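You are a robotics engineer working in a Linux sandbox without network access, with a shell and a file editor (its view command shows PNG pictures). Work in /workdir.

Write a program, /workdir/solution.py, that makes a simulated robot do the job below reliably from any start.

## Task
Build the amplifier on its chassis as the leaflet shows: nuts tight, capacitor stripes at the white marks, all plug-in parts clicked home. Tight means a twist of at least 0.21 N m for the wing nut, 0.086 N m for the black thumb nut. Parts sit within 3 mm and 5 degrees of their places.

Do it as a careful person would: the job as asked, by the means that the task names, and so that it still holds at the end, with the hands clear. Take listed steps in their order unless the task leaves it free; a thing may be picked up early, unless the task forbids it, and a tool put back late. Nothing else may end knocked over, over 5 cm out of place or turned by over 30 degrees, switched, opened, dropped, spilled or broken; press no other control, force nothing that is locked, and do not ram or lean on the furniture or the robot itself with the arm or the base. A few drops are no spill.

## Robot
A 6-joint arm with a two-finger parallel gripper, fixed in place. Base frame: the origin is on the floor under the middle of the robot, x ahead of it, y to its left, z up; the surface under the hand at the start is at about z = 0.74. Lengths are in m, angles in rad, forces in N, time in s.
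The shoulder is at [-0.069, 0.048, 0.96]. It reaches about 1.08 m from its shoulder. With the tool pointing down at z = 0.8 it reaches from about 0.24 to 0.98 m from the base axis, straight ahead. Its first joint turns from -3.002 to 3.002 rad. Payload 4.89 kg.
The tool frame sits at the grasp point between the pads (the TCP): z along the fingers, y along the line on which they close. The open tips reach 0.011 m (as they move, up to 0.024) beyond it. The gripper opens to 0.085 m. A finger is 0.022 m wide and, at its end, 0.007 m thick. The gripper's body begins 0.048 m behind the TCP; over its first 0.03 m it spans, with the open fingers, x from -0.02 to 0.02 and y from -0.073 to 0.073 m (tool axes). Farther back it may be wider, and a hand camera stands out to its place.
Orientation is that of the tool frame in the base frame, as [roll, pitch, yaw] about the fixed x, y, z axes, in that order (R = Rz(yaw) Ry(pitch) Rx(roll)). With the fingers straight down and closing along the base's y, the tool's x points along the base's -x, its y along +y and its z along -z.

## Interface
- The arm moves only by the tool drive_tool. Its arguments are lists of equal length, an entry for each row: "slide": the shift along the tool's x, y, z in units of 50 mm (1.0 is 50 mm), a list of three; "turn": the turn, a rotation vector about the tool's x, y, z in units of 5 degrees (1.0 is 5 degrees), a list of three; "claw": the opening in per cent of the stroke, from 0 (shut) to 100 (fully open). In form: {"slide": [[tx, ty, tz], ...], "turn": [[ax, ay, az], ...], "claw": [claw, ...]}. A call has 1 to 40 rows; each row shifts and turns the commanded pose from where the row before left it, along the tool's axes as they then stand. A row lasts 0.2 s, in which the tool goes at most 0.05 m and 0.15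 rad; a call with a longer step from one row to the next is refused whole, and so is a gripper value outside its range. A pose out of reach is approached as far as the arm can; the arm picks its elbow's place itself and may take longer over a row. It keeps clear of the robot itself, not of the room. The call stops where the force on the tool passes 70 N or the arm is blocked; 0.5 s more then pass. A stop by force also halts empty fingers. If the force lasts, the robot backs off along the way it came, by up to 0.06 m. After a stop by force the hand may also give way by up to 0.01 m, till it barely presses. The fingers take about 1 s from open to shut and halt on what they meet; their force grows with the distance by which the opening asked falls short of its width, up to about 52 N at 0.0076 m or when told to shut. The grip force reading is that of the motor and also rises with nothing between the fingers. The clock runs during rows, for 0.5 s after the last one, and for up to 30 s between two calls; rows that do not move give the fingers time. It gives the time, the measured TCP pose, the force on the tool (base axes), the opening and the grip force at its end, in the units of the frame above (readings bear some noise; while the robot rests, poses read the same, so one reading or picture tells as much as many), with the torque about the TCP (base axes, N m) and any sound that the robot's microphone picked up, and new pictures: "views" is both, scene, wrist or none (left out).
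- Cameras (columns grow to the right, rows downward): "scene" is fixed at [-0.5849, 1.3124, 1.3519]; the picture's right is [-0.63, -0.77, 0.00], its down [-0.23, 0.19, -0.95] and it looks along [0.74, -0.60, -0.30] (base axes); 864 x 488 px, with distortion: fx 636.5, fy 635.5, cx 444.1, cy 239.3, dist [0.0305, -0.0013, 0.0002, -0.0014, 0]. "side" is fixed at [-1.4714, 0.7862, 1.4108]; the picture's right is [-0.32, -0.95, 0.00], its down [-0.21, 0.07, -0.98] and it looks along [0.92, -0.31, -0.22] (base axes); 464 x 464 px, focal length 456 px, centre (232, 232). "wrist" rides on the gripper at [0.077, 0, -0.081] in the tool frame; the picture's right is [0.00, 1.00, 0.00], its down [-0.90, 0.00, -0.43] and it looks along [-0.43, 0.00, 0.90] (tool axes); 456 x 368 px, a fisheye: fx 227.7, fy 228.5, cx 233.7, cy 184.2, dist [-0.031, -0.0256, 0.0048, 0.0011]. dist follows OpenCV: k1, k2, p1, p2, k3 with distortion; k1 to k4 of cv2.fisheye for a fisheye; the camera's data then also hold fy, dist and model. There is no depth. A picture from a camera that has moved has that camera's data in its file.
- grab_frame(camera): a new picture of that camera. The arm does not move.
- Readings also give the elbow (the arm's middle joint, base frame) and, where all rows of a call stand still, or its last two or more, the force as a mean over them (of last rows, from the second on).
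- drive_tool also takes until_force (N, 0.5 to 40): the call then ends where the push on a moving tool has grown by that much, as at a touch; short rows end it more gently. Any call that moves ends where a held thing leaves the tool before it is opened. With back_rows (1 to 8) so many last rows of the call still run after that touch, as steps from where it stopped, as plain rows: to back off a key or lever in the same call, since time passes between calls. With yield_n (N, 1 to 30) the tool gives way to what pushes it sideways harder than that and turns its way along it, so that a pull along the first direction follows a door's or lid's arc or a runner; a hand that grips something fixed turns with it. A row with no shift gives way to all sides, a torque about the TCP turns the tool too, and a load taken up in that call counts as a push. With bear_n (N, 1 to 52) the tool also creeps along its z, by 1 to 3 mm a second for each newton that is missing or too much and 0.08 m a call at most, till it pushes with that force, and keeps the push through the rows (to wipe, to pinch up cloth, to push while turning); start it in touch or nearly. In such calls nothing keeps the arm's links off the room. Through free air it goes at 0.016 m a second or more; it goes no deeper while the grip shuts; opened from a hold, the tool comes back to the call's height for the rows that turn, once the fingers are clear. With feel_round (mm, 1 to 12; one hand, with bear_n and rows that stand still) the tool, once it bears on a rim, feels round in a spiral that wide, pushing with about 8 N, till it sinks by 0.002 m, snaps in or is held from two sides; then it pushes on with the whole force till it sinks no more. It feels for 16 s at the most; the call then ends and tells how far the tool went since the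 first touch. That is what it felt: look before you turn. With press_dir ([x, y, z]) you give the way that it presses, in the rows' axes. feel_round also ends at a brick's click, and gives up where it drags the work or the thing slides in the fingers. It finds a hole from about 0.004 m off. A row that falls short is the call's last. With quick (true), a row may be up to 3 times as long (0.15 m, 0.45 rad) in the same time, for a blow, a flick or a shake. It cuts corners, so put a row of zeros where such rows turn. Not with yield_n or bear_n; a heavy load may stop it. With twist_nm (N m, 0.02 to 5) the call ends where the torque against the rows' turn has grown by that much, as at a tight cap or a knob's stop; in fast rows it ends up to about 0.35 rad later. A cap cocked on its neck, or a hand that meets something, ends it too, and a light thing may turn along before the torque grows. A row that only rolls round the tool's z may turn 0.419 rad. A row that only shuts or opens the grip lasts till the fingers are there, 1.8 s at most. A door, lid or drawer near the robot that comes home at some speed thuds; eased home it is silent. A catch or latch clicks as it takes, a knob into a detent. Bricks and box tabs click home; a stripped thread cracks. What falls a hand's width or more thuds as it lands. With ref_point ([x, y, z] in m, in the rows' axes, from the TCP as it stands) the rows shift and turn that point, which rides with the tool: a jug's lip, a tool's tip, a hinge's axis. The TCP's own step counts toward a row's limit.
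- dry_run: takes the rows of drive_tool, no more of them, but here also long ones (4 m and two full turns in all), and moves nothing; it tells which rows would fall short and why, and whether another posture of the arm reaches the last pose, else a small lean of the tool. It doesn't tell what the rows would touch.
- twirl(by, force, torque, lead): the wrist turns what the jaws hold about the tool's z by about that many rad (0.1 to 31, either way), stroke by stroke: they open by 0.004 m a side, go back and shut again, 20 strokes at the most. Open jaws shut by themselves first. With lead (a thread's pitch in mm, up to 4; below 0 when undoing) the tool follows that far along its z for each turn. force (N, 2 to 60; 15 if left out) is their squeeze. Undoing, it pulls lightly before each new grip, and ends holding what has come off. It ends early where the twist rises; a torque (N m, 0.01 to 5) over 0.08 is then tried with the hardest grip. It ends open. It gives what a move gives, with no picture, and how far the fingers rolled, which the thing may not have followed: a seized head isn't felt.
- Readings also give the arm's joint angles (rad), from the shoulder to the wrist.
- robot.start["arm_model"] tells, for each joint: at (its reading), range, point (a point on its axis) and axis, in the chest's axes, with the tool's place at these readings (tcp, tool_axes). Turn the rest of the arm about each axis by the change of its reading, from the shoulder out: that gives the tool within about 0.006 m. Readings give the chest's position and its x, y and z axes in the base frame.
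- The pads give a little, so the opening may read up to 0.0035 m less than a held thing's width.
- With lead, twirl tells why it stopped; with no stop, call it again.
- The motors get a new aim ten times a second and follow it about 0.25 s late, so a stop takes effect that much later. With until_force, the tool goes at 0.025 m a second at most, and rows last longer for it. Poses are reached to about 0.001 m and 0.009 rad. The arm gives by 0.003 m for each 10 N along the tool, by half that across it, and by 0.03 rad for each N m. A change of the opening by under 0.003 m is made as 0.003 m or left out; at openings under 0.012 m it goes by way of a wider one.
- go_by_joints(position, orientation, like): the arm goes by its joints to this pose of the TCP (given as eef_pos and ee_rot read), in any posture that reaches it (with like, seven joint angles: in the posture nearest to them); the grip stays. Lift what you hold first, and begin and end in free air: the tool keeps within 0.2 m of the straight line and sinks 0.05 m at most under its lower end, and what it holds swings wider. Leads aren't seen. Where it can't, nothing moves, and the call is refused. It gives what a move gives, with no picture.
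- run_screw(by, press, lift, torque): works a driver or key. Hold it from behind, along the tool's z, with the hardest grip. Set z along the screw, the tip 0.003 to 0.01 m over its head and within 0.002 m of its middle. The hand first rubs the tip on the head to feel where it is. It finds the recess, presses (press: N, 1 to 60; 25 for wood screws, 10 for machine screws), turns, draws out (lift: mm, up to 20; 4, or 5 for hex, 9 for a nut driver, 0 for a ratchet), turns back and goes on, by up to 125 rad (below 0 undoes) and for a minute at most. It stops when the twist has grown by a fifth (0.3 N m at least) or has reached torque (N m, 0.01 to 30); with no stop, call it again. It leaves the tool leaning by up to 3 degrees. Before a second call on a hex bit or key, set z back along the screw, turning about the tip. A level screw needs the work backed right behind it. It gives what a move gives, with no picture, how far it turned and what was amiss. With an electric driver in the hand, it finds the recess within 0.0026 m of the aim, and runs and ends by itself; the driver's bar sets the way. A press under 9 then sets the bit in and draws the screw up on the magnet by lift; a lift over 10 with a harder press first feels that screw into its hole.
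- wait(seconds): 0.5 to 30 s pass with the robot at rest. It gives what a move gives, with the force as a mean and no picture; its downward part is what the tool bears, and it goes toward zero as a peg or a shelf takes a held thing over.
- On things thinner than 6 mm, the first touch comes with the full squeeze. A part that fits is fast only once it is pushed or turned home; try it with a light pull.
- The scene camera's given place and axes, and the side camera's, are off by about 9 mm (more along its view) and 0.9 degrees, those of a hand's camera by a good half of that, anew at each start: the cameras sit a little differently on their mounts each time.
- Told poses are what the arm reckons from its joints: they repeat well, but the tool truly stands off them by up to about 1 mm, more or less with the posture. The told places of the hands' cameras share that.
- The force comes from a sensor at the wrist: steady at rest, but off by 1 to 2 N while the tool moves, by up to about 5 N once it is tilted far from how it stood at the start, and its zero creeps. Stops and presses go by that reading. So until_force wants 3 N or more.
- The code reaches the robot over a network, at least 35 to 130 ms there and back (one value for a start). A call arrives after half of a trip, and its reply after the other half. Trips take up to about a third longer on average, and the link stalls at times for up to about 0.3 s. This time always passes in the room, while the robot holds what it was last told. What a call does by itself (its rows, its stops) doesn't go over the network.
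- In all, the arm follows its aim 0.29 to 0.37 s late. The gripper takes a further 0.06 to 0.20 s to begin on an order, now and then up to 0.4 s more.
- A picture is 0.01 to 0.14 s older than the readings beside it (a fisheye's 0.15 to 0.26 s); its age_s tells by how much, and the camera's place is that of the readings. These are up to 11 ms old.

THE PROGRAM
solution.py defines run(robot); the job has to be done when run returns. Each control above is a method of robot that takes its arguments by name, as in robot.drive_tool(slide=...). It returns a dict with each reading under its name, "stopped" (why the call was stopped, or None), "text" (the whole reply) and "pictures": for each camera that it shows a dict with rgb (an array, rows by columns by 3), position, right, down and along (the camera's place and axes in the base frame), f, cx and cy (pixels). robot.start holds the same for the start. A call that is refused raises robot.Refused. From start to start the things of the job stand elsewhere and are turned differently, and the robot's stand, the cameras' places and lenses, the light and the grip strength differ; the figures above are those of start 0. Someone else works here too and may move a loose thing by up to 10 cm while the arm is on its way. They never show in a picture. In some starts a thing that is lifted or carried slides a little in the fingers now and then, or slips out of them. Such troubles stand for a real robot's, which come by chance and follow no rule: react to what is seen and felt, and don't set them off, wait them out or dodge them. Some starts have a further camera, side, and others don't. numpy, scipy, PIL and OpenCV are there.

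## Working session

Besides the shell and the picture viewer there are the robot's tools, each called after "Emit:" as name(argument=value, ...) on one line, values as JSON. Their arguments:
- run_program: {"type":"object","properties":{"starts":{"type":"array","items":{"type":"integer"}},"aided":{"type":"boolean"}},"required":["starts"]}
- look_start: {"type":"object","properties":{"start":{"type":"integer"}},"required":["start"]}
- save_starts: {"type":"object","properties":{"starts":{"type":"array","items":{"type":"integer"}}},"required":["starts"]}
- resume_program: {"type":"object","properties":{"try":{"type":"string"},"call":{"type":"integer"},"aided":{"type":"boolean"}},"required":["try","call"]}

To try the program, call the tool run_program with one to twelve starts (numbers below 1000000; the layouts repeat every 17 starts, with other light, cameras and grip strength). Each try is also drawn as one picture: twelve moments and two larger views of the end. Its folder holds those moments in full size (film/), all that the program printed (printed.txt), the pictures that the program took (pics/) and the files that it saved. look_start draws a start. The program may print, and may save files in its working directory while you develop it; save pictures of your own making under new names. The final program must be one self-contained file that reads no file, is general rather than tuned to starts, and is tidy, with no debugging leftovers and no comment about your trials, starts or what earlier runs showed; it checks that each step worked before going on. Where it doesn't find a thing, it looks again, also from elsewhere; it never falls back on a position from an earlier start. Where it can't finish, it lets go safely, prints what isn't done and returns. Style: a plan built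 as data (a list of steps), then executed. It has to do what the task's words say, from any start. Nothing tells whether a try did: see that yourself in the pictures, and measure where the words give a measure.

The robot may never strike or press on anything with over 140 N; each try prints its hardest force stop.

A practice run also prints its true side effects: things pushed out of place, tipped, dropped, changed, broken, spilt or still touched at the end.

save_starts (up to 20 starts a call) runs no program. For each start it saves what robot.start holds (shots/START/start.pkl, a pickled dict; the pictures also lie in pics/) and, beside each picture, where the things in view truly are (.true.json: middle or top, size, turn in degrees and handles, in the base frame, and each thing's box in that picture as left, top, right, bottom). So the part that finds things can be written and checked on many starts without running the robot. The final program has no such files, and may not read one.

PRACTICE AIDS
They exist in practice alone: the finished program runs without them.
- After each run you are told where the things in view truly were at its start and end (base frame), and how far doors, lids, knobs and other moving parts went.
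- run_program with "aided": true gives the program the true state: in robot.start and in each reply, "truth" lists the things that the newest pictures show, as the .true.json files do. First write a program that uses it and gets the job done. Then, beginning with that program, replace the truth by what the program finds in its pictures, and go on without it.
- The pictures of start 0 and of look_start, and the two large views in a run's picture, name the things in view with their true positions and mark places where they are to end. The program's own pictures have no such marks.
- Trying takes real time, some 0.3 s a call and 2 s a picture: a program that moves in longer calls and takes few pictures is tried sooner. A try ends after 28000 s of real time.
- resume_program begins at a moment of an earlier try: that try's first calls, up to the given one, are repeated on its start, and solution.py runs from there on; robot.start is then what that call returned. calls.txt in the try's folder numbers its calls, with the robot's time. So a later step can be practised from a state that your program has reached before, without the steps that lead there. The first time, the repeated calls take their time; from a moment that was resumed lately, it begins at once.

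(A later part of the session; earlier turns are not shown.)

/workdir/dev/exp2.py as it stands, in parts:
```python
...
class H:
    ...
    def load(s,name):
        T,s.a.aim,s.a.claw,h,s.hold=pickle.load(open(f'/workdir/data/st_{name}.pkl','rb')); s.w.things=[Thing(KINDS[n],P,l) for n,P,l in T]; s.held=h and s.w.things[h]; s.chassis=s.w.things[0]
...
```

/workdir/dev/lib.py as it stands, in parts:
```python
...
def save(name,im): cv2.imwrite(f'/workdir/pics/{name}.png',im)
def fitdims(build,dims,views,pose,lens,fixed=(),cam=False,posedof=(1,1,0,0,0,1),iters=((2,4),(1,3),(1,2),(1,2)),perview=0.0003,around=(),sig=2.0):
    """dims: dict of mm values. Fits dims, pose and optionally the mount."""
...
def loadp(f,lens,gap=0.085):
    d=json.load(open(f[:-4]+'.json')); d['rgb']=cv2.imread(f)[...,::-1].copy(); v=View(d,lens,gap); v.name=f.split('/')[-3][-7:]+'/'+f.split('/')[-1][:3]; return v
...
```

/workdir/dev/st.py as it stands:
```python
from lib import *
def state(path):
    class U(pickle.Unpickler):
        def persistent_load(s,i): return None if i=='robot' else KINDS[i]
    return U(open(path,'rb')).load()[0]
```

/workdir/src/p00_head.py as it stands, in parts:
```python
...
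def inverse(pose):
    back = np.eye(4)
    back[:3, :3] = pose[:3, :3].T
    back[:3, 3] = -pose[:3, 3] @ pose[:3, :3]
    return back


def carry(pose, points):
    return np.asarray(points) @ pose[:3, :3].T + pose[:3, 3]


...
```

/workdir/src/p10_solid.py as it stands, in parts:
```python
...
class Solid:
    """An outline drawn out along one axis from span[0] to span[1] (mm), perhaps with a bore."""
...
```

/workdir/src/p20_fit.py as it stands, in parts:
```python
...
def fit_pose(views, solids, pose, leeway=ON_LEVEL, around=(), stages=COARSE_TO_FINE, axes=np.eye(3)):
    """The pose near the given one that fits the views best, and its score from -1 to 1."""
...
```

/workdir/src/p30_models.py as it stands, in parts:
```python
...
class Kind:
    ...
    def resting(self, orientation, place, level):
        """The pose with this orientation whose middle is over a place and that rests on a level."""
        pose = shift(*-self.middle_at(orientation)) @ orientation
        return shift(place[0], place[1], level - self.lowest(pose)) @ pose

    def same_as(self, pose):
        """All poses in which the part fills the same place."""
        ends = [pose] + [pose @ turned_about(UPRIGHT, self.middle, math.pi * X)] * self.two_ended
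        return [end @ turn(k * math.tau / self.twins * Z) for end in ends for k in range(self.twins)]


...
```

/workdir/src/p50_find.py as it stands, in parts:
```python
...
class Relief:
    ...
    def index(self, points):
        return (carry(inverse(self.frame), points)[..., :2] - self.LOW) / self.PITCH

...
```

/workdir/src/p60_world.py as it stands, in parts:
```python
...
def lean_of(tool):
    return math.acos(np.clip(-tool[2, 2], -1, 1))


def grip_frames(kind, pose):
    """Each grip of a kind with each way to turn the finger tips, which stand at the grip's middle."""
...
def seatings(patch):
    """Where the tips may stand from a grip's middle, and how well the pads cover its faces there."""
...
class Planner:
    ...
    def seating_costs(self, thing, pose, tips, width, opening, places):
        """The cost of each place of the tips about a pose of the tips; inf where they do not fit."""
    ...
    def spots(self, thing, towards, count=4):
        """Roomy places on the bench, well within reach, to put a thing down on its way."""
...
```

```bash
cd /workdir; cat dev/lib.py; ls runs | tail -30; ls runs/041_start34; cat runs/041_start34/log.txt | cut -c1-220
```

```text
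"""loads the source parts into one namespace"""
import glob as _g, pickle, sys, os, time, json
for _f in sorted(_g.glob('/workdir/src/p*.py')):
    exec(compile(open(_f).read(),_f,'exec'))
np.set_printoptions(precision=4,suppress=True,linewidth=170)
def loadv(f,lens,gap=0.085):
    d=pickle.load(open(f,'rb')); v=View(d['pic'],lens,d.get('gap',gap)); v.d=d; v.name=os.path.basename(f)[:-4]; return v
def grid(T,k):
    T=list(T); h=max(t.shape[0] for t in T); w=max(t.shape[1] for t in T)
    T=[np.pad(t,((0,h-t.shape[0]),(0,w-t.shape[1]),(0,0))) for t in T]
    while len(T)%k: T.append(T[0]*0)
    return np.vstack([np.hstack(T[i:i+k]) for i in range(0,len(T),k)])
def overlay(v,solids,pose,around=(),size=420,gamma=.75,box=None,label=None,dots=True):
    e=Edges(v,solids,pose,around,spacing=1.3)
    px=e.pixels if len(e.pixels) else v.pixels(place_of(pose))[None]
    c=(px.min(0)+px.max(0))/2; h=(px.max(0)-px.min(0)).max()/2+10
    if box is not None: c,h=box
    k=size/(2*h); M=np.array([[k,0,size/2-k*c[0]],[0,k,size/2-k*c[1]]])
    im=cv2.warpAffine(v.raw[...,::-1].copy(),M,(size,size),flags=cv2.INTER_CUBIC)
    im=(255*(im/255.)**gamma).astype(np.uint8)
    if len(e.pixels) and dots:
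        s=e.support(np.zeros(len(e.pixels)))
        for p,q in zip(e.pixels,s):
            cv2.circle(im,tuple(int(a) for a in np.rint((M@np.r_[p,1])*8)),6,(0,255,0) if q>.2 else (0,255,255) if q>-.2 else (255,0,255),-1,cv2.LINE_AA,3)
    cv2.putText(im,f'{label or getattr(v,"name","")} {e.score():.2f}',(3,14),0,.5,(255,255,255),1,cv2.LINE_AA)
    return im
def save(name,im): cv2.imwrite(f'/workdir/pics/{name}.png',im)
def fitdims(build,dims,views,pose,lens,fixed=(),cam=False,posedof=(1,1,0,0,0,1),iters=((2,4),(1,3),(1,2),(1,2)),perview=0.0003,around=(),sig=2.0):
    """dims: dict of mm values. Fits dims, pose and optionally the mount."""
    names=[k for k in dims if k not in fixed]; dims=dict(dims); nv=len(views); off=np.zeros((nv,3))
    for scale,reach in iters:
        S=build(**dims); E=[];J=[]
        pert=[build(**{**dims,k:dims[k]+1e-4}) for k in names]
        for vi,v in enumerate(views):
            P=shift(*off[vi])@pose
            e=Edges(v,S,P,around,scale=scale,reach=reach,spacing=3.137); 
            if not len(e.points): continue
            C=inverse(v.pose)@P; eye=carry(inverse(P),v.eye); cols=[]
            for Sp in pert:
                pts=np.vstack([s.edges(eye,e.step)[0] for s in Sp if s.sharp])
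                if len(pts)!=len(e.all_points): cols.append(np.zeros(len(e.points))); continue
                cols.append(((v.project(carry(C,pts[e.kept]))-e.pixels)*e.across).sum(1)/1e-4)
            for a in np.eye(6): cols.append(e.predicted(inverse(v.pose)@turned_about(shift(*a[:3]*1e-6)@P,place_of(P),a[3:]*1e-6))/1e-6)
            for a in np.eye(6): cols.append(e.predicted(inverse(v.pose@nudge(a*1e-6))@P)/1e-6)
            B=np.zeros((len(e.points),3*nv))
            for k in range(3): B[:,3*vi+k]=cols[len(names)+k]
            E.append(e); J.append(np.c_[np.array(cols).T,B])
        lee=np.r_[np.full(len(names),sig),np.array(posedof)*[.01,.01,.01,.1,.1,.1]+1e-9,(np.array([.005]*3+[.02]*3) if cam else np.full(6,1e-9)),np.full(3*nv,perview+1e-9)]
        x=np.zeros(len(lee)); JJ=np.vstack(J); x0=np.r_[np.zeros(len(names)+12),off.ravel()]
        for slack in (2,1.2,.8,.5,.4,.4):
            F=[e.matches(j@x,slack) for e,j in zip(E,J)]
            r=(np.concatenate([f[0] for f in F])-JJ@x); w=np.concatenate([f[1] for f in F])/(1+(r/slack/scale)**2)/(.6*scale)**2
            N=JJ.T@(JJ*w[:,None])+np.diag(lee**-2.); x=x+np.linalg.solve(N,JJ.T@(w*r)-(x+x0)/lee**2)
        n=len(names)
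        for k,d in zip(names,x): dims[k]+=d
        pose=turned_about(shift(*x[n:n+3])@pose,place_of(pose)+x[n:n+3],x[n+3:n+6]); lens.error=lens.error@nudge(x[n+6:n+12]); off+=x[n+12:].reshape(-1,3)
    sd=np.sqrt(np.diag(np.linalg.inv(N)))
    print('rms',np.sqrt((w*r*r).sum()/w.sum()).round(3),'score',np.mean([e.score() for e in E]).round(2),'pose',as_six(pose),'mount',as_six(lens.error),'off sd mm',off.std(0)*1000)
    print(', '.join(f'{k}={dims[k]:.2f}'+(f'(±{s:.1f})' if s>.15 else '') for k,s in zip(names,sd)))
    return dims,pose,off
def ortho(v,pose,hx,hy,res,z=0):
    Xg,Yg=np.meshgrid(np.arange(-hx,hx,res),-np.arange(-hy,hy,res)-res*0)
    m=v.pixels(carry(pose,np.stack([Xg,Yg,Xg*0+z],-1))).astype(np.float32)
    return cv2.remap(v.raw[...,::-1].copy(),m[...,0],m[...,1],cv2.INTER_CUBIC)
def G(d): return type('o',(),d)
def loadp(f,lens,gap=0.085):
    d=json.load(open(f[:-4]+'.json')); d['rgb']=cv2.imread(f)[...,::-1].copy(); v=View(d,lens,gap); v.name=f.split('/')[-3][-7:]+'/'+f.split('/')[-1][:3]; return v
def survey(s):
    r=f'/workdir/data/{s}/'; lens=Lens(); C,lens.error=pickle.load(open(r+'cal.pkl','rb'))
    return C,[loadv(f,lens) for f in sorted(_g.glob(r+'sv*.pkl'))],[loadv(f,lens) for f in sorted(_g.glob(r+'cal?.pkl'))],pickle.load(open(r+'truth.pkl','rb'))
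TRUE={'rubber pad':PAD,'ring transformer':RING,'clamp disc':DISC,'green main board':BOARD,'wing nut':WING_NUT,'black thumb nut':THUMB_NUT,'yellow fuse cover':COVER,'blue relay':RELAY,'striped capacitor':CAPACITOR,'red amplifier card':CARD,'blue control board':CONTROL,'grey ribbed knob':GREY_KNOB,'orange ribbed knob':ORANGE_KNOB,'white ceramic fuse':FUSE}
KINDS={k.name:k for k in list(globals().values()) if isinstance(k,Kind)}
def world_of(s):
    "world from the truth-seeded poses"
    C,V,K,truth=survey(s); V=V+K[:1]; w=World(); R=Relief(V,C); w.things=[Thing(CHASSIS,C,True),Thing(LEAFLET,R.leaflet())]
    w.things+=[Thing(KINDS[n],P) for n,P in pickle.load(open('/workdir/dev/poses.pkl','rb'))[s] if n!='disc rest']
    F=sightings(V,CARD_RACK,.74,lambda p:length(p-carry(C,[.24,-.05,0]))<.06); w.things.append(Thing(CARD_RACK,F[0][1]))
    for t in w.things: R.leave_out(t.kind,t.pose,.012 if t.kind not in (PAD,DISC) else .02)
    w.take_relief(R); return w,C
def kin(s=0): return Kinematics(pickle.load(open(f'/workdir/shots/{s}/start.pkl','rb')))
def render(v,scene,c,h,size=420):
    k=2*h/size; px=c+k*(np.mgrid[:size,:size].T-size/2)
    _,paint,face,normal=trace([*scene,(finger_solids(v.gap),v.tool)],v.eye,v.rays(px.reshape(-1,2)))
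    im=(shaded(paint,normal)*(.85+.15*normal[:,:1])).reshape(size,size,3)[...,::-1]
    real=cv2.remap(v.raw[...,::-1].copy(),px[...,0].astype('f'),px[...,1].astype('f'),cv2.INTER_CUBIC)
    g=lambda a:(255*(np.clip(a,0,255)/255.)**.75).astype(np.uint8)
    return g(real),g(im)
def closeset(s):
    r=f'/workdir/data/c{s}/'; lens=Lens(); lens.error,T,frame,heights,bench=pickle.load(open(r+'world.pkl','rb'))
    w=World(); w.things=[Thing(KINDS[n],P,n=='chassis',l) for n,P,l in T]
    V={i:[loadv(f,lens) for f in sorted(_g.glob(r+f'*_t{i:02d}.pkl'))] for i in range(len(T))}
    return w,V,pickle.load(open(r+'truth.pkl','rb')),[loadv(f,lens) for f in sorted(_g.glob(r+'*_sv.pkl'))]
def truth_at(truth,p,r=.012):
    t=min(truth,key=lambda t:length((np.array(t['centre'])-p)[:2])); return t if length((np.array(t['centre'])-p)[:2])<r else None
036_start30
036_start31
037_start17
037_start3
038_start3
039_start3
040_start34
040_start35
040_start36
040_start37
040_start38
040_start39
040_start40
040_start41
040_start42
040_start43
040_start44
040_start45
041_start34
041_start35
041_start36
041_start37
041_start38
041_start39
041_start40
041_start41
041_start42
041_start43
041_start44
041_start45
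calls.txt
film
film.png
lens.pkl
log.txt
o0039_exrubberpad.jpg
o0052_holdrubberpad.jpg
o0053_base.jpg
o0087_exringtransformer.jpg
o0100_holdringtransformer.jpg
o0101_base.jpg
o0133_exclampdisc.jpg
o0146_holdclampdisc.jpg
o0147_base.jpg
o0164_exwingnut.jpg
o0177_exwingnut.jpg
o0181_exwingnut.jpg
o0194_exwingnut.jpg
o0199_exwingnut.jpg
o0212_exwingnut.jpg
o0217_exwingnut.jpg
pics
printed.txt
solution.py
st0035.pkl
st0083.pkl
st0129.pkl
st0160.pkl
st0173.pkl
st0190.pkl
st0195.pkl
st0208.pkl
st0213.pkl
views.txt
35 stock 167 s level 0.5 mount [-3.0, 0.0, 9.2, 1.4, 0.2, 2.3] [('chassis', 1.0), ('leaflet', 1.0), ('main bo', 0.61), ('rubber ', 0.68), ('clamp d', 0.63), ('ring tr', 0.59), ('fuse co', 0.6), ('control', 0.33), ('ampli
35 == rubber pad on the bolt clock 76 real 167
39  examine rubber pad->rubber pad merit 1.28 at [-320.0, -53.5, 22.0] moved [-1.1, -1.6, -0.0] z [-0.0, -0.0, 1.0]  | true ubber pad d[0.2, -0.1, 0.5] tilt 0
39  take cost -0.70 lean 0/0 w56 tip [-0.0, 0.0, 4.0]
48    hover [0.1, -0.1, -0.0] 0.49 gap 0.056 F [0.0, 0.5, -0.5]
52   hold [-0.6, -0.2, 0.4] [0.2, 0.1, -0.0] 0.75 [-0.7, -0.2, 0.6] [1.0, -0.2, -0.0] 0.82 | true ubber pad d[0.0, -0.6, -0.1] tilt 1
53   lined up: off [0.2, -0.2] [2.6, -0.9, -2.6]
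53   base [-0.1, 0.1, 0.0] 0.60
79   sink 22.6:0 20.9:0 18.9:-0 16.9:0 14.6:-0 12.5:0 11.0:0 8.8:0 6.9:0 4.9:0 2.7:0 1.0:0 0.0:3 0.0:7 F [-0.5, -0.9, 7.0]
83 == ring transformer on the pad clock 177 real 242
87  examine ring transformer->ring transformer merit 1.21 at [-228.3, -64.5, 15.1] moved [0.4, 1.0, -0.0] z [-0.0, -0.0, 1.0]  | true ansformer d[0.2, 0.4, 0.7] tilt 0
87  take cost -1.00 lean 0/0 w58 tip [-0.0, 0.0, 24.0]
96    hover [0.1, -0.0, -0.0] 0.62 gap 0.0564 F [0.5, 0.4, -3.9]
100   hold [-0.4, 0.1, 0.1] [0.0, 0.2, -0.0] 0.32 [3.2, -0.1, -2.4] [0.0, 6.0, 0.0] 0.55 | true ansformer d[0.0, 0.0, 0.5] tilt 0
101   lined up: off [-0.3, -0.4] [-1.0, 2.7, -1.3]
101   base [-0.2, -0.3, 0.0] 0.53
125   sink 23.2:0 21.3:0 19.3:0 17.2:0 15.3:0 13.4:-0 11.1:0 9.3:0 7.0:0 5.1:0 3.2:0 1.2:0 -0.3:2 -0.3:7 F [-0.5, -0.9, 4.1]
129 == clamp disc on the transformer clock 254 real 321
133  examine clamp disc->clamp disc merit 1.41 at [-319.5, 33.0, 22.0] moved [0.4, 0.4, -0.0] z [0.0, -0.0, 1.0]  | true lamp disc d[0.4, -0.2, 0.5] tilt 0
133  take cost -0.72 lean 0/0 w48 tip [0.0, 0.0, -1.0]
142    hover [-0.1, 0.1, -0.0] 0.57 gap 0.0468 F [0.5, 0.2, -1.0]
146   hold [-0.1, -0.1, 0.3] [0.0, 0.1, 0.0] 0.61 [-0.1, -0.1, 0.2] [0.1, 0.2, -0.0] 0.61 | true lamp disc d[0.4, -0.5, -0.1] tilt 0
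147   lined up: off [-0.0, -0.3] [-1.8, 1.8, -0.8]
147   base [0.1, 0.2, 0.0] 0.57
156   sink 11.1:0 8.8:0 6.7:-0 4.6:0 3.0:0 0.9:0 -0.3:3 -0.3:7 F [-0.5, -0.6, 7.0]
160 == wing nut clock 306 real 369
164  examine wing nut->wing nut merit 1.00 at [-226.3, 41.9, 6.0] moved [0.0, 0.0, -0.0] z [-0.0, 1.0, 0.0]  | true wing nut d[-0.2, -0.8, 0.5] tilt 90
164  take cost -1.00 lean 0/0 w32 tip [0.0, -3.0, 10.8]
172 !! Setback: the fingers did not close on the wing nut.
173 == wing nut clock 337 real 388
177  enter 2 views wing nut [(0.41, [-217.8, 98.5, 6.0])] 0s
177  examine wing nut->wing nut merit -0.87 at [-226.3, 41.9, 6.0] moved [0.0, 0.0, 0.0] z [-0.0, 1.0, 0.0] DOUBT 
181  examine wing nut->wing nut merit 0.52 at [-217.8, 99.3, 6.0] moved [0.6, 0.6, 0.0] z [-0.0, 1.0, -0.0]  | true wing nut d[2.5, -0.3, 0.5] tilt 90
181  take cost -1.00 lean 0/0 w32 tip [0.0, -3.0, 10.8]
189 !! Setback: the fingers did not close on the wing nut.
190 == wing nut clock 374 real 417
194  examine wing nut->wing nut merit 0.87 at [-222.1, 98.5, 5.6] moved [-3.2, 2.7, -0.4] z [-0.3, 1.0, 0.0]  | true wing nut d[-0.2, -0.8, 0.1] tilt 90
194 !! Setback: there is no room to grip the wing nut.
195 == wing nut clock 386 real 428
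199  examine wing nut->wing nut merit 0.70 at [-222.4, 98.1, 6.0] moved [-0.4, -0.1, 0.4] z [-0.0, 1.0, -0.0]  | true wing nut d[-0.6, -0.9, 0.5] tilt 90
199  take cost -1.00 lean 0/0 w32 tip [0.0, -3.0, 10.8]
207 !! Setback: the fingers did not close on the wing nut.
208 == wing nut clock 414 real 448
212  examine wing nut->wing nut merit 0.91 at [-225.9, 97.5, 5.6] moved [-2.9, 2.1, -0.4] z [-0.3, 1.0, 0.0]  | true wing nut d[0.5, -0.8, 0.1] tilt 90
212 !! Setback: there is no room to grip the wing nut.
213 == wing nut clock 426 real 456
217  examine wing nut->wing nut merit 0.79 at [-226.3, 97.3, 6.0] moved [-0.4, 0.1, 0.4] z [-0.0, 1.0, -0.0]  | true wing nut d[0.1, -0.7, 0.5] tilt 90
217  take cost -1.00 lean 0/0 w32 tip [0.0, -3.0, 10.8]
225 !! Setback: the fingers did not close on the wing nut.
227 !! left: 16 wing nut real 475
```

```bash
cd /workdir; for s in 35 36 37 38 39 40 41 42 43 44 45; do echo "--- $s"; grep -E "==|take cost|!!" runs/041_start$s/log.txt | awk '/== wing nut/{f=1} /== main board/{f=0} f' | cut -c1-110 | head -8; done; ls runs/041_start44 runs/041_start45 | grep st
```

```text
--- 35
--- 36
163 == wing nut clock 321 real 387
167  take cost -0.99 lean 0/0 w32 tip [0.0, -3.0, 10.8]
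175 !! Setback: the fingers did not close on the wing nut.
176 == wing nut clock 350 real 409
291 !! Setback: there is no room to grip the wing nut.
292 == wing nut clock 610 real 575
366 !! Setback: there is no room to grip the wing nut.
367 == wing nut clock 748 real 654
--- 37
162 == wing nut clock 304 real 357
166  take cost -1.00 lean 0/0 w32 tip [0.0, -3.0, 10.8]
192 !! Setback: there is no room to grip the wing nut.
193 == wing nut clock 363 real 398
197 !! Setback: there is no room to grip the wing nut.
198 == wing nut clock 376 real 409
202 !! Setback: there is no room to grip the wing nut.
203 == wing nut clock 390 real 419
--- 38
163 == wing nut clock 306 real 357
167  take cost -1.00 lean 0/0 w32 tip [0.0, 3.0, 10.8]
190 !! Setback: there is no room to grip the wing nut.
191 == wing nut clock 364 real 396
195 !! Setback: there is no room to grip the wing nut.
196 == wing nut clock 378 real 409
200 !! Setback: there is no room to grip the wing nut.
201 == wing nut clock 392 real 421
--- 39
238 == wing nut clock 459 real 481
242  take cost 0.72 lean 45/45 w32 tip [0.0, 3.3, 8.4]
270  take cost -1.00 lean 0/0 w32 tip [0.0, 0.0, 3.0]
--- 40
161 == wing nut clock 299 real 342
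165  take cost 0.96 lean 45/45 w32 tip [0.0, -3.3, 8.4]
191  take cost -1.00 lean 0/0 w32 tip [0.0, 0.0, 3.0]
--- 41
161 == wing nut clock 313 real 374
165  take cost 0.81 lean 45/45 w32 tip [0.0, 3.3, 8.4]
191  take cost -1.00 lean 0/0 w32 tip [0.0, 0.0, 3.0]
--- 42
181 == wing nut clock 355 real 387
185  take cost -0.99 lean 0/0 w32 tip [0.0, -3.0, 10.8]
211 !! Setback: there is no room to grip the wing nut.
212 == wing nut clock 420 real 436
216 !! Setback: there is no room to grip the wing nut.
217 == wing nut clock 435 real 447
221 !! Setback: there is no room to grip the wing nut.
222 == wing nut clock 449 real 458
--- 43
160 == wing nut clock 302 real 336
164  take cost 0.84 lean 45/45 w32 tip [0.0, -3.3, 8.4]
190  take cost -1.00 lean 0/0 w32 tip [0.0, 0.0, 3.0]
--- 44
164 == wing nut clock 316 real 372
168  take cost 0.84 lean 45/45 w32 tip [0.0, -3.3, 8.4]
194  take cost -0.99 lean 0/0 w32 tip [0.0, 0.0, 3.0]
--- 45
163 == wing nut clock 295 real 350
167  take cost -1.00 lean 0/0 w32 tip [0.0, 0.0, 3.0]
runs/041_start44:
st0035.pkl
st0085.pkl
st0132.pkl
st0164.pkl
st0330.pkl
st0360.pkl
st0814.pkl
st1201.pkl
st1247.pkl
st1289.pkl
st1391.pkl
st1492.pkl
st1593.pkl
st1695.pkl
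st1796.pkl
runs/041_start45:
st0035.pkl
st0083.pkl
st0130.pkl
st0163.pkl
st0299.pkl
st0329.pkl
st0436.pkl
st0538.pkl
st0640.pkl
st0741.pkl
st0843.pkl
```

```bash
cd /workdir; cat > dev/t.py <<'E'
from st import *
import collections
b=state('/workdir/runs/041_start34/st0160.pkl'); P=b.planner; w=b.world
t=[t for t in w.things if t.kind is WING_NUT][0]
print(t.pose, carry(inverse(b.scout.chassis.pose),t.middle))
kind=t.kind
for grip,frame,patch in grip_frames(kind,t.pose):
    places,worth=seatings(patch)
    out=[]
    for pose in kind.same_as(t.pose):
        tips=pose@frame
        if lean_of(tips)<LEAN_LIMIT:
            c=P.seating_costs(t,pose,tips,grip.width,grip.width+.007,places)
            out.append((round(lean_of(tips)/DEG), 'camup' if tips[2,0]>0.01 else 'camdown', None if c is None else int(np.isfinite(c).sum())))
    up=kind.resting(UPRIGHT,t.middle,w.level)
    if out: print(out,'| upright lean',round(lean_of(up@frame)/DEG),'camup' if (up@frame)[2,0]>.01 else 'camdown',len(places))
for spot,free in P.spots(t,b.scout.chassis.middle):
    print(carry(inverse(b.scout.chassis.pose),np.r_[spot,.74]),w.relief.at(free,np.r_[spot,.74]))
E
cd dev; python t.py
```

```text
[[-0.5    -0.      0.866   0.315 ]
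 [ 0.866  -0.      0.5     0.7082]
 [ 0.      1.      0.      0.7465]
 [ 0.      0.      0.      1.    ]] [-0.2263  0.0419  0.006 ]
[(60, 'camdown', None)] | upright lean 30 camup 98
[(45, 'camdown', None)] | upright lean 45 camup 88
[(30, 'camdown', 13)] | upright lean 60 camup 71
[(15, 'camdown', 13)] | upright lean 75 camup 45
[(0, 'camdown', 27)] | upright lean 90 camup 27
[(15, 'camup', 13)] | upright lean 105 camup 45
[(30, 'camup', 13)] | upright lean 120 camup 71
[(45, 'camup', None)] | upright lean 135 camup 88
[(60, 'camup', None)] | upright lean 150 camup 98
[(60, 'camdown', None)] | upright lean 150 camdown 98
[(45, 'camdown', None)] | upright lean 135 camdown 88
[(30, 'camdown', 13)] | upright lean 120 camdown 71
[(15, 'camdown', 13)] | upright lean 105 camdown 45
[(0, 'camdown', 27)] | upright lean 90 camdown 27
[(15, 'camup', 13)] | upright lean 75 camdown 45
[(30, 'camup', 13)] | upright lean 60 camdown 71
[(45, 'camup', None)] | upright lean 45 camdown 88
[(60, 'camup', None)] | upright lean 30 camdown 98
[(60, 'camdown', None)] | upright lean 30 camup 98
[(45, 'camdown', None)] | upright lean 45 camup 88
[(30, 'camdown', 13)] | upright lean 60 camup 71
[(15, 'camdown', 13)] | upright lean 75 camup 45
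[(0, 'camdown', 27)] | upright lean 90 camup 27
[(15, 'camup', 13)] | upright lean 105 camup 45
[(30, 'camup', 13)] | upright lean 120 camup 71
[(45, 'camup', None)] | upright lean 135 camup 88
[(60, 'camup', None)] | upright lean 150 camup 98
[(60, 'camdown', None)] | upright lean 150 camdown 98
[(45, 'camdown', None)] | upright lean 135 camdown 88
[(30, 'camdown', 13)] | upright lean 120 camdown 71
[(15, 'camdown', 13)] | upright lean 105 camdown 45
[(0, 'camdown', 27)] | upright lean 90 camdown 27
[(15, 'camup', 13)] | upright lean 75 camdown 45
[(30, 'camup', 13)] | upright lean 60 camdown 71
[(45, 'camup', None)] | upright lean 45 camdown 88
[(60, 'camup', None)] | upright lean 30 camdown 98
[-0.2296 -0.1201 -0.0005] 0.078937985
[-0.2247  0.02   -0.0005] 0.065
[-0.0895 -0.2199 -0.0005] 0.077968985
[ 0.0904 -0.1598 -0.0005] 0.078937985
```

```bash
cd /workdir; grep -hE "strokes|turned|span" runs/041_start{39,40,41,43,44}/log.txt | cut -c1-260; cat runs/041_start40/printed.txt | tail -5; ls runs/041_start40 | grep -v jpg
```

```text
292   span [-90.0, 90.0]
383   strokes 19 Q0.06 Q0.05 Q0.02 Q0.03 Q0.04 Q0.03 Q0.03 Q0.02 Q0.01 Q0.01 Q0.00 Q0.04 Q0.08 Q-0.36! 0.40 0.49 0.54 0.57 0.62 F [0.6, -0.1, 1.2]
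383   turned (np.float64(38.7), True) twists [0.03, 0.27, 0.3, 0.34, 0.34, 0.4] 6 gap 0.0031
469   span [-37.5, 12.5]
1397   strokes 237 0.27 0.27 0.24 0.19 0.19 0.12 0.10 0.07 0.06 0.20 0.27 0.26 0.21 0.26 0.17 0.22 0.11 0.11 0.06 0.02 0.14 0.28 0.26 0.26 F [-0.4, 1.4, 0.5]
1397   turned (np.float64(53.3), True) twists [0.17, 0.14, 0.16, 0.16, 0.14, 0.11, 0.12, 0.19, 0.17, 0.16, 0.17, 0.14, 0.13, 0.18, 0.18, 0.21] 101 gap 0.0151
1453   span [-90.0, 90.0]
2212   strokes 215 -0.01 0.11 Q0.01! 0.24 0.25 0.22 0.21 0.18 0.05 0.09 0.02 0.15 0.21 0.23 0.25 0.26 0.25 0.18 0.13 0.08 0.03 0.03 0.21 0.32 F [0.6, 0.4, 1.3]
2212   turned (np.float64(54.2), True) twists [0.16, 0.13, 0.11, 0.16, 0.15, 0.14, 0.09, 0.05, 0.17, 0.17, 0.16, 0.13, 0.14, 0.1, 0.12, 0.2] 98 gap 0.0148
214   span [-90.0, 90.0]
299   strokes 18 Q0.01 Q0.01 Q0.01 Q0.02 Q0.01 Q-0.00 Q-0.00 Q0.01 Q-0.01 Q-0.01 Q0.01 Q-0.00 Q0.17 Q-0.49! 0.51 0.53 0.59 0.65 F [-0.4, -0.6, 0.5]
299   turned (np.float64(38.8), True) twists [0.01, 0.31, 0.34, 0.35, 0.37] 5 gap 0.0033
388   span [-42.5, 10.0]
1218   strokes 250 0.12 0.16 0.08 0.05 0.01 -0.04 Q-0.13! 0.27 0.13 0.15 0.16 0.09 0.05 0.00 -0.01 Q-0.02 Q-0.06! 0.19 0.18 0.22 0.09 0.10 0.10 -0.05 F [-0.7, -0.2, 0.1]
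1218   turned (np.float64(55.0), False) twists [0.12, 0.1, 0.1, 0.13, 0.12, 0.1, 0.13, 0.1, 0.1, 0.05, 0.13, 0.1, 0.05, 0.1, 0.08, 0.07] 80 gap 0.0152
214   span [-90.0, 90.0]
325   strokes 22 Q0.03 Q0.02 Q0.02 Q0.02 Q0.01 Q0.02 Q0.02 Q0.03 Q0.03 Q0.03 Q0.02 Q0.11 Q-0.34! 0.34 0.39 0.45 0.51 0.53 0.54 0.63 0.62 0.70 F [0.6, -0.6, 0.8]
325   turned (np.float64(38.9), True) twists [-0.0, 0.17, 0.21, 0.26, 0.26, 0.27, 0.29, 0.33, 0.33, 0.37] 10 gap 0.0032
413   span [-27.5, 30.0]
1010   strokes 165 0.15 0.07 0.07 0.17 0.04 0.07 -0.06 -0.05 0.02 0.19 0.23 0.24 0.16 0.14 0.11 0.03 0.20 0.09 0.07 -0.00 -0.03 -0.01 0.13 0.23 F [0.3, -0.8, 0.4]
1010   turned (np.float64(48.6), True) twists [0.03, -0.03, 0.12, 0.11, 0.09, 0.05, 0.03, 0.1, 0.13, 0.1, 0.07, 0.03, -0.02, 0.06, 0.06, 0.14] 57 gap 0.0147
1066   span [-90.0, 90.0]
1173   strokes 23 Q0.01 Q0.01 Q-0.01 Q0.01 Q0.01 Q0.00 Q-0.00 Q-0.00 Q0.01 Q0.01 Q0.00 Q0.06 0.07 0.07 0.06 0.11 0.17 0.13 0.21 0.15 0.24 0.22 0.20 F [-0.3, -1.1, 0.3]
1173   turned (np.float64(38.6), True) twists [-0.01, 0.04, 0.02, 0.07, 0.08, 0.08, 0.12, 0.13, 0.14] 9 gap 0.0147
212   span [-90.0, 90.0]
339   strokes 25 Q0.05 Q0.02 Q0.03 Q0.03 Q0.02 Q0.03 Q0.01 Q-0.01 Q0.00 Q0.01 Q0.02 Q0.16 Q-0.33! 0.34 0.36 0.44 0.44 0.52 0.50 0.57 0.62 0.68 0.70 0.73 F [0.7, -0.1, 0.4]
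339   turned (np.float64(39.0), True) twists [0.0, 0.17, 0.15, 0.24, 0.27, 0.26, 0.29, 0.29, 0.33, 0.36, 0.36, 0.38] 12 gap 0.0032
426   span [-37.5, 20.0]
1361   strokes 250 Q-0.10! 0.16 0.19 0.14 0.23 0.18 0.17 0.12 0.12 0.08 0.02 -0.05 -0.03 0.09 0.21 0.16 0.13 0.16 0.17 0.21 0.08 0.08 0.08 0.03 F [0.2, 1.3, -0.9]
1361   turned (np.float64(54.8), False) twists [0.13, 0.12, 0.08, 0.06, 0.11, 0.12, 0.08, 0.15, 0.1, 0.09, 0.14, 0.11, 0.09, 0.1, 0.11, 0.1] 104 gap 0.0153
216   span [-90.0, 90.0]
327   strokes 22 Q0.02 Q-0.00 Q0.02 Q-0.01 Q0.01 Q0.02 Q0.02 Q0.03 Q-0.00 Q-0.01 Q-0.00 Q0.09 Q-0.35! 0.33 0.33 0.43 0.46 0.50 0.59 0.60 0.61 0.68 F [0.3, -0.1, 0.2]
327   turned (np.float64(38.9), True) twists [-0.02, 0.17, 0.18, 0.26, 0.26, 0.28, 0.32, 0.32, 0.34, 0.37] 10 gap 0.0033
438   span [-27.5, 27.5]
811   strokes 86 0.19 0.11 0.11 0.11 0.10 0.03 0.02 -0.09 -0.06 0.17 0.23 0.25 0.13 0.09 0.12 0.13 0.16 -0.00 -0.01 0.02 -0.02 Q-0.17! 0.19 0.24 F [-0.1, 0.2, -0.4]
811   turned (np.float64(42.0), True) twists [0.08, 0.06, 0.0, 0.08, 0.04, -0.01, 0.08, 0.1, 0.1, 0.05, 0.02, 0.08, 0.06, 0.02, 0.09, 0.11] 31 gap 0.0152
866   span [-90.0, 90.0]
1198   strokes 92 0.01 0.05 Q0.02! 0.14 0.26 0.18 0.15 0.12 0.04 -0.01 -0.02 0.06 Q-0.12! 0.21 0.22 0.19 0.22 0.10 0.07 0.08 -0.01 -0.03 0.06 0.26 F [-0.0, 0.7, -0.8]
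1198   turned (np.float64(44.3), True) twists [0.07, 0.11, 0.15, 0.13, 0.09, 0.05, 0.01, 0.12, 0.13, 0.09, 0.06, 0.14, 0.13, 0.09, 0.1, 0.16] 39 gap 0.0147
1221 Giving up: the thumb nut is not home and tight after 8.8 turns.
1222 left: 14 back thumb nut real 2485
calls.txt
film
film.png
lens.pkl
log.txt
pics
printed.txt
solution.py
st0035.pkl
st0084.pkl
st0130.pkl
st0161.pkl
st0302.pkl
st0332.pkl
views.txt
```

```bash
cd /workdir; cat > dev/t.py <<'E'
from st import *
import glob
T=[]
for s in (34,39,41,44):
    r=f'/workdir/runs/041_start{s}/'
    T.append(cv2.imread(glob.glob(r+'o*holdring*')[0])); T.append(cv2.imread(glob.glob(r+'o*exring*')[0]))
save('a',np.vstack([np.hstack(T[:4]),np.hstack(T[4:])]))
E
cd dev; python t.py; grep -h "hold" ../runs/041_start*/log.txt | grep ansformer | cut -c1-150; ls ../runs/041_start34/pics | head -5; cat ../runs/041_start34/views.txt | tr '\n' ';'
```

```text
100   hold [-0.4, 0.1, 0.1] [0.0, 0.2, -0.0] 0.32 [3.2, -0.1, -2.4] [0.0, 6.0, 0.0] 0.55 | true ansformer d[0.0, 0.0, 0.5] tilt 0
101   hold [-0.8, -0.3, 0.1] [-0.0, 0.2, -0.0] 0.46 [2.8, -0.1, -2.6] [-0.2, 5.5, 0.0] 0.68 | true ansformer d[0.7, -0.1, 0.6] tilt 0
101   hold [1.5, -0.3, -0.2] [-0.0, -0.1, 0.0] 0.49 [2.9, -0.2, -1.1] [0.2, 6.1, -0.0] 0.63 | true ansformer d[-1.5, 0.1, 0.8] tilt 0
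101   hold [-0.2, 0.4, 0.1] [0.0, 0.2, 0.0] 0.52 [3.4, 0.5, -2.7] [0.5, 5.1, -0.0] 0.69 | true ansformer d[-0.4, 0.3, 0.1] tilt 0
100   hold [-0.3, 0.3, 0.0] [0.0, 0.1, 0.0] 0.35 [3.0, 0.2, -2.3] [0.4, 5.8, -0.0] 0.65 | true ansformer d[-0.1, 0.2, 0.6] tilt 0
125   hold [0.3, 0.3, 0.1] [0.0, 0.1, -0.0] 0.31 [3.2, 0.3, -1.9] [0.3, 5.6, -0.0] 0.60 | true ansformer d[-1.0, 0.4, 1.0] tilt 0
151   hold [0.3, 0.3, 0.1] [0.0, 0.1, 0.0] 0.31 [3.5, 0.2, -2.2] [0.1, 6.2, -0.0] 0.64 | true ansformer d[-0.2, 0.3, 1.2] tilt 0
176   hold [-0.0, 0.3, 0.1] [0.0, 0.1, -0.0] 0.40 [2.9, 0.2, -1.9] [0.0, 5.8, -0.0] 0.61 | true ansformer d[-0.9, 0.7, 0.5] tilt 0
101   hold [-0.2, 0.4, -0.0] [0.0, 0.1, -0.0] 0.50 [2.7, 0.5, -2.2] [0.2, 5.7, -0.0] 0.69 | true ansformer d[-0.8, 0.2, 0.7] tilt 0
99   hold [0.0, 0.3, 0.3] [-0.0, 0.2, -0.0] 0.44 [3.2, 0.3, -1.9] [0.1, 5.8, -0.0] 0.67 | true ansformer d[0.6, 1.6, 0.3] tilt 0
119   hold [-0.3, 0.1, 0.2] [0.0, 0.2, -0.0] 0.39 [2.9, 0.0, -1.9] [0.0, 4.8, -0.0] 0.62 | true ansformer d[0.7, 1.1, 0.4] tilt 0
100   hold [-0.7, 0.1, 0.3] [0.0, 0.2, -0.0] 0.47 [2.6, 0.1, -2.0] [0.0, 5.6, -0.0] 0.67 | true ansformer d[-0.1, 0.1, -1.1] tilt 0
102   hold [-0.0, 0.2, 0.1] [0.0, 0.1, -0.0] 0.50 [3.2, 0.2, -2.4] [0.1, 5.1, -0.0] 0.63 | true ansformer d[-0.4, 0.8, 0.3] tilt 0
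100   hold [-0.3, 0.0, 0.1] [-0.0, 0.1, 0.0] 0.45 [2.9, -0.0, -2.1] [-0.0, 6.3, 0.0] 0.68 | true ansformer d[0.5, 1.4, 0.3] tilt 0
000_scene.json
000_scene.png
000_side.json
000_side.png
000_wrist.json
3 0.0852;5 0.0852;7 0.0852;9 0.0852;11 0.0852;13 0.0852;15 0.0852;17 0.0852;19 0.0852;21 0.0852;23 0.0852;25 0.0852;27 0.0852;29 0.0852;31 0.0852;33 0.0852;35 0.0852;37 0.0852;39 0.0852;41 0.0632;52 0.056;85 0.0848;87 0.0848;89 0.0648;100 0.0564;131 0.0852;133 0.0852;135 0.0552;146 0.0468;162 0.0848;164 0.0848;166 0.0388;175 0.0852;177 0.0852;179 0.0852;181 0.0852;183 0.0392;192 0.0848;194 0.0852;197 0.0848;199 0.0852;201 0.0388;210 0.0852;212 0.0852;215 0.0852;217 0.0852;219 0.0392;
```

View /workdir/pics/a.png

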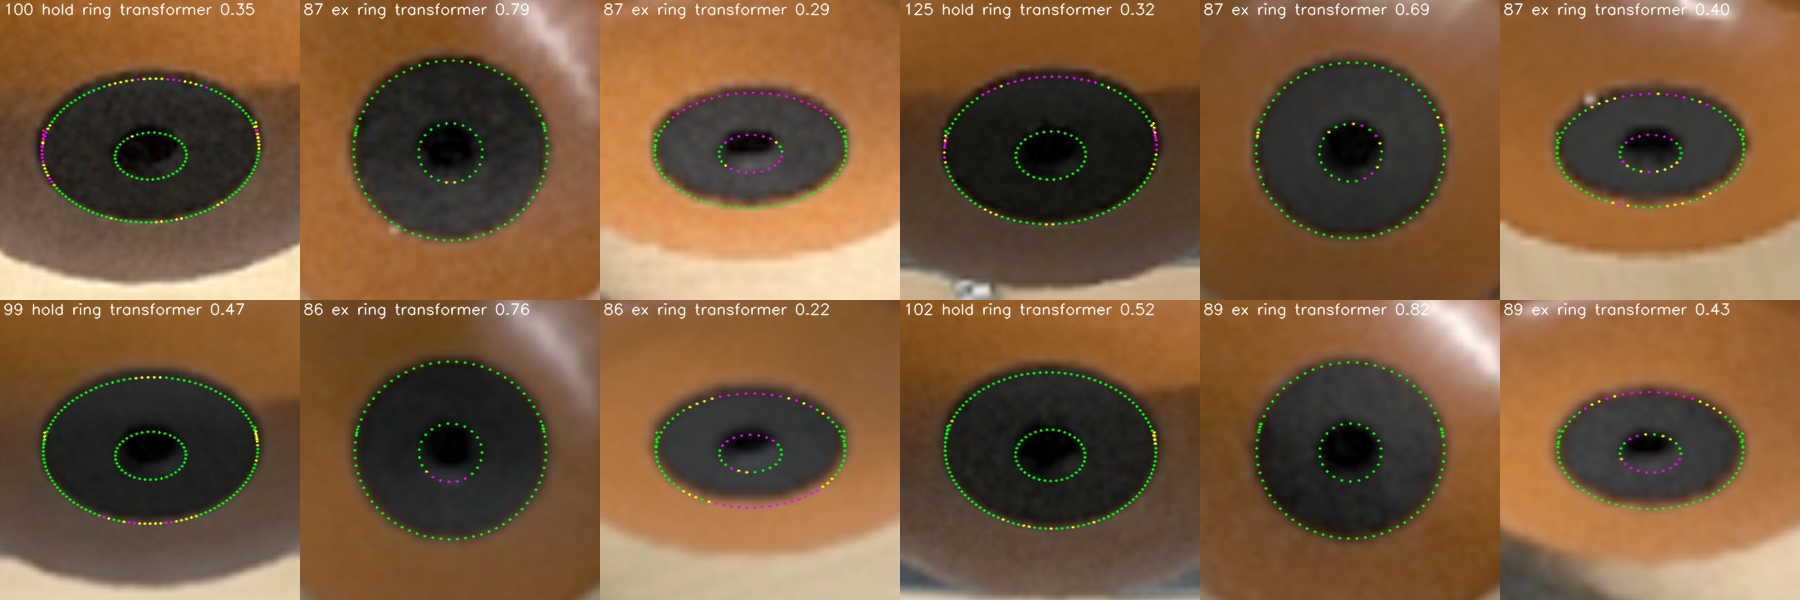

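```bash
cd /workdir; cat > dev/t.py <<'E'
from st import *
import glob,re
def views_of(r):
    lens=pickle.load(open(r+'lens.pkl','rb')); L=[l.split() for l in open(r+'views.txt')]
    F=sorted(glob.glob(r+'pics/*_wrist.png'))[1:]
    assert len(F)>=len(L),(len(F),len(L))
    return {int(n):(f,float(g)) for (n,g),f in zip(L,F)},lens
def build(h,d,b,o): return [Solid('orange',57.5,(2.5,h-o),bore=10,sharp=False),Solid('black',d,(0,h),bore=b)]
for s in (34,35,36,37,38,39,41,44):
    r=f'/workdir/runs/041_start{s}/'; D,lens=views_of(r)
    n=int(re.search(r'o(\d+)_exring',glob.glob(r+'o*exring*')[0]).group(1))
    st=sorted(glob.glob(r+'st*.pkl'))[1]; b=state(st); t=[t for t in b.world.things if t.kind is RING][0]
    V=[loadp(D[k][0],lens,D[k][1]) for k in (n-2,n,n+2)]
    P,f=fit_pose(V,RING.solids,t.pose); print(s,round(f,2),end=' ')
    fitdims(build,dict(h=30.5,d=22.8,b=7.5,o=0.5),V,P,lens,fixed=('o',),posedof=(1,1,0,0,0,0),perview=.0001)
E
cd dev; python t.py
```

```text
34 0.56 rms 0.219 score 0.74 pose [ 0.2453  0.6383  0.7405 -0.      0.     -0.0002] mount [-0.003   0.      0.0092  0.0014  0.0002  0.0023] off sd mm [0.0117 0.0201 0.01  ]
h=29.61(±0.2), d=23.49, b=6.81(±0.4)Traceback (most recent call last):
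  File "/workdir/dev/t.py", line 11, in <module>
    n=int(re.search(r'o(\d+)_exring',glob.glob(r+'o*exring*')[0]).group(1))
                                     ~~~~~~~~~~~~~~~~~~~~~~~~^^^
IndexError: list index out of range
```

```bash
cd /workdir; python - <<'E'
import re
s=open('dev/t.py').read()
v=s[s.index('def views_of'):s.index('def build')]
open('dev/st.py','a').write('import glob,re\n'+v)
open('dev/t.py','w').write(s.replace(v,'').replace('34,35,36','34,36'))
E
cd dev; python t.py | grep -v rms
```

```text
h=29.61(±0.2), d=23.49, b=6.81(±0.4)
h=29.95(±0.2), d=23.40, b=7.59(±0.3)
h=29.87(±0.2), d=23.19, b=7.89(±0.3)
h=29.85(±0.2), d=23.51, b=7.56(±0.3)
h=29.50(±0.2), d=23.58, b=7.88(±0.3)
h=30.46(±2.0), d=23.32(±0.4), b=4.98(±0.5)
h=29.94(±0.2), d=23.25, b=7.57(±0.3)
```

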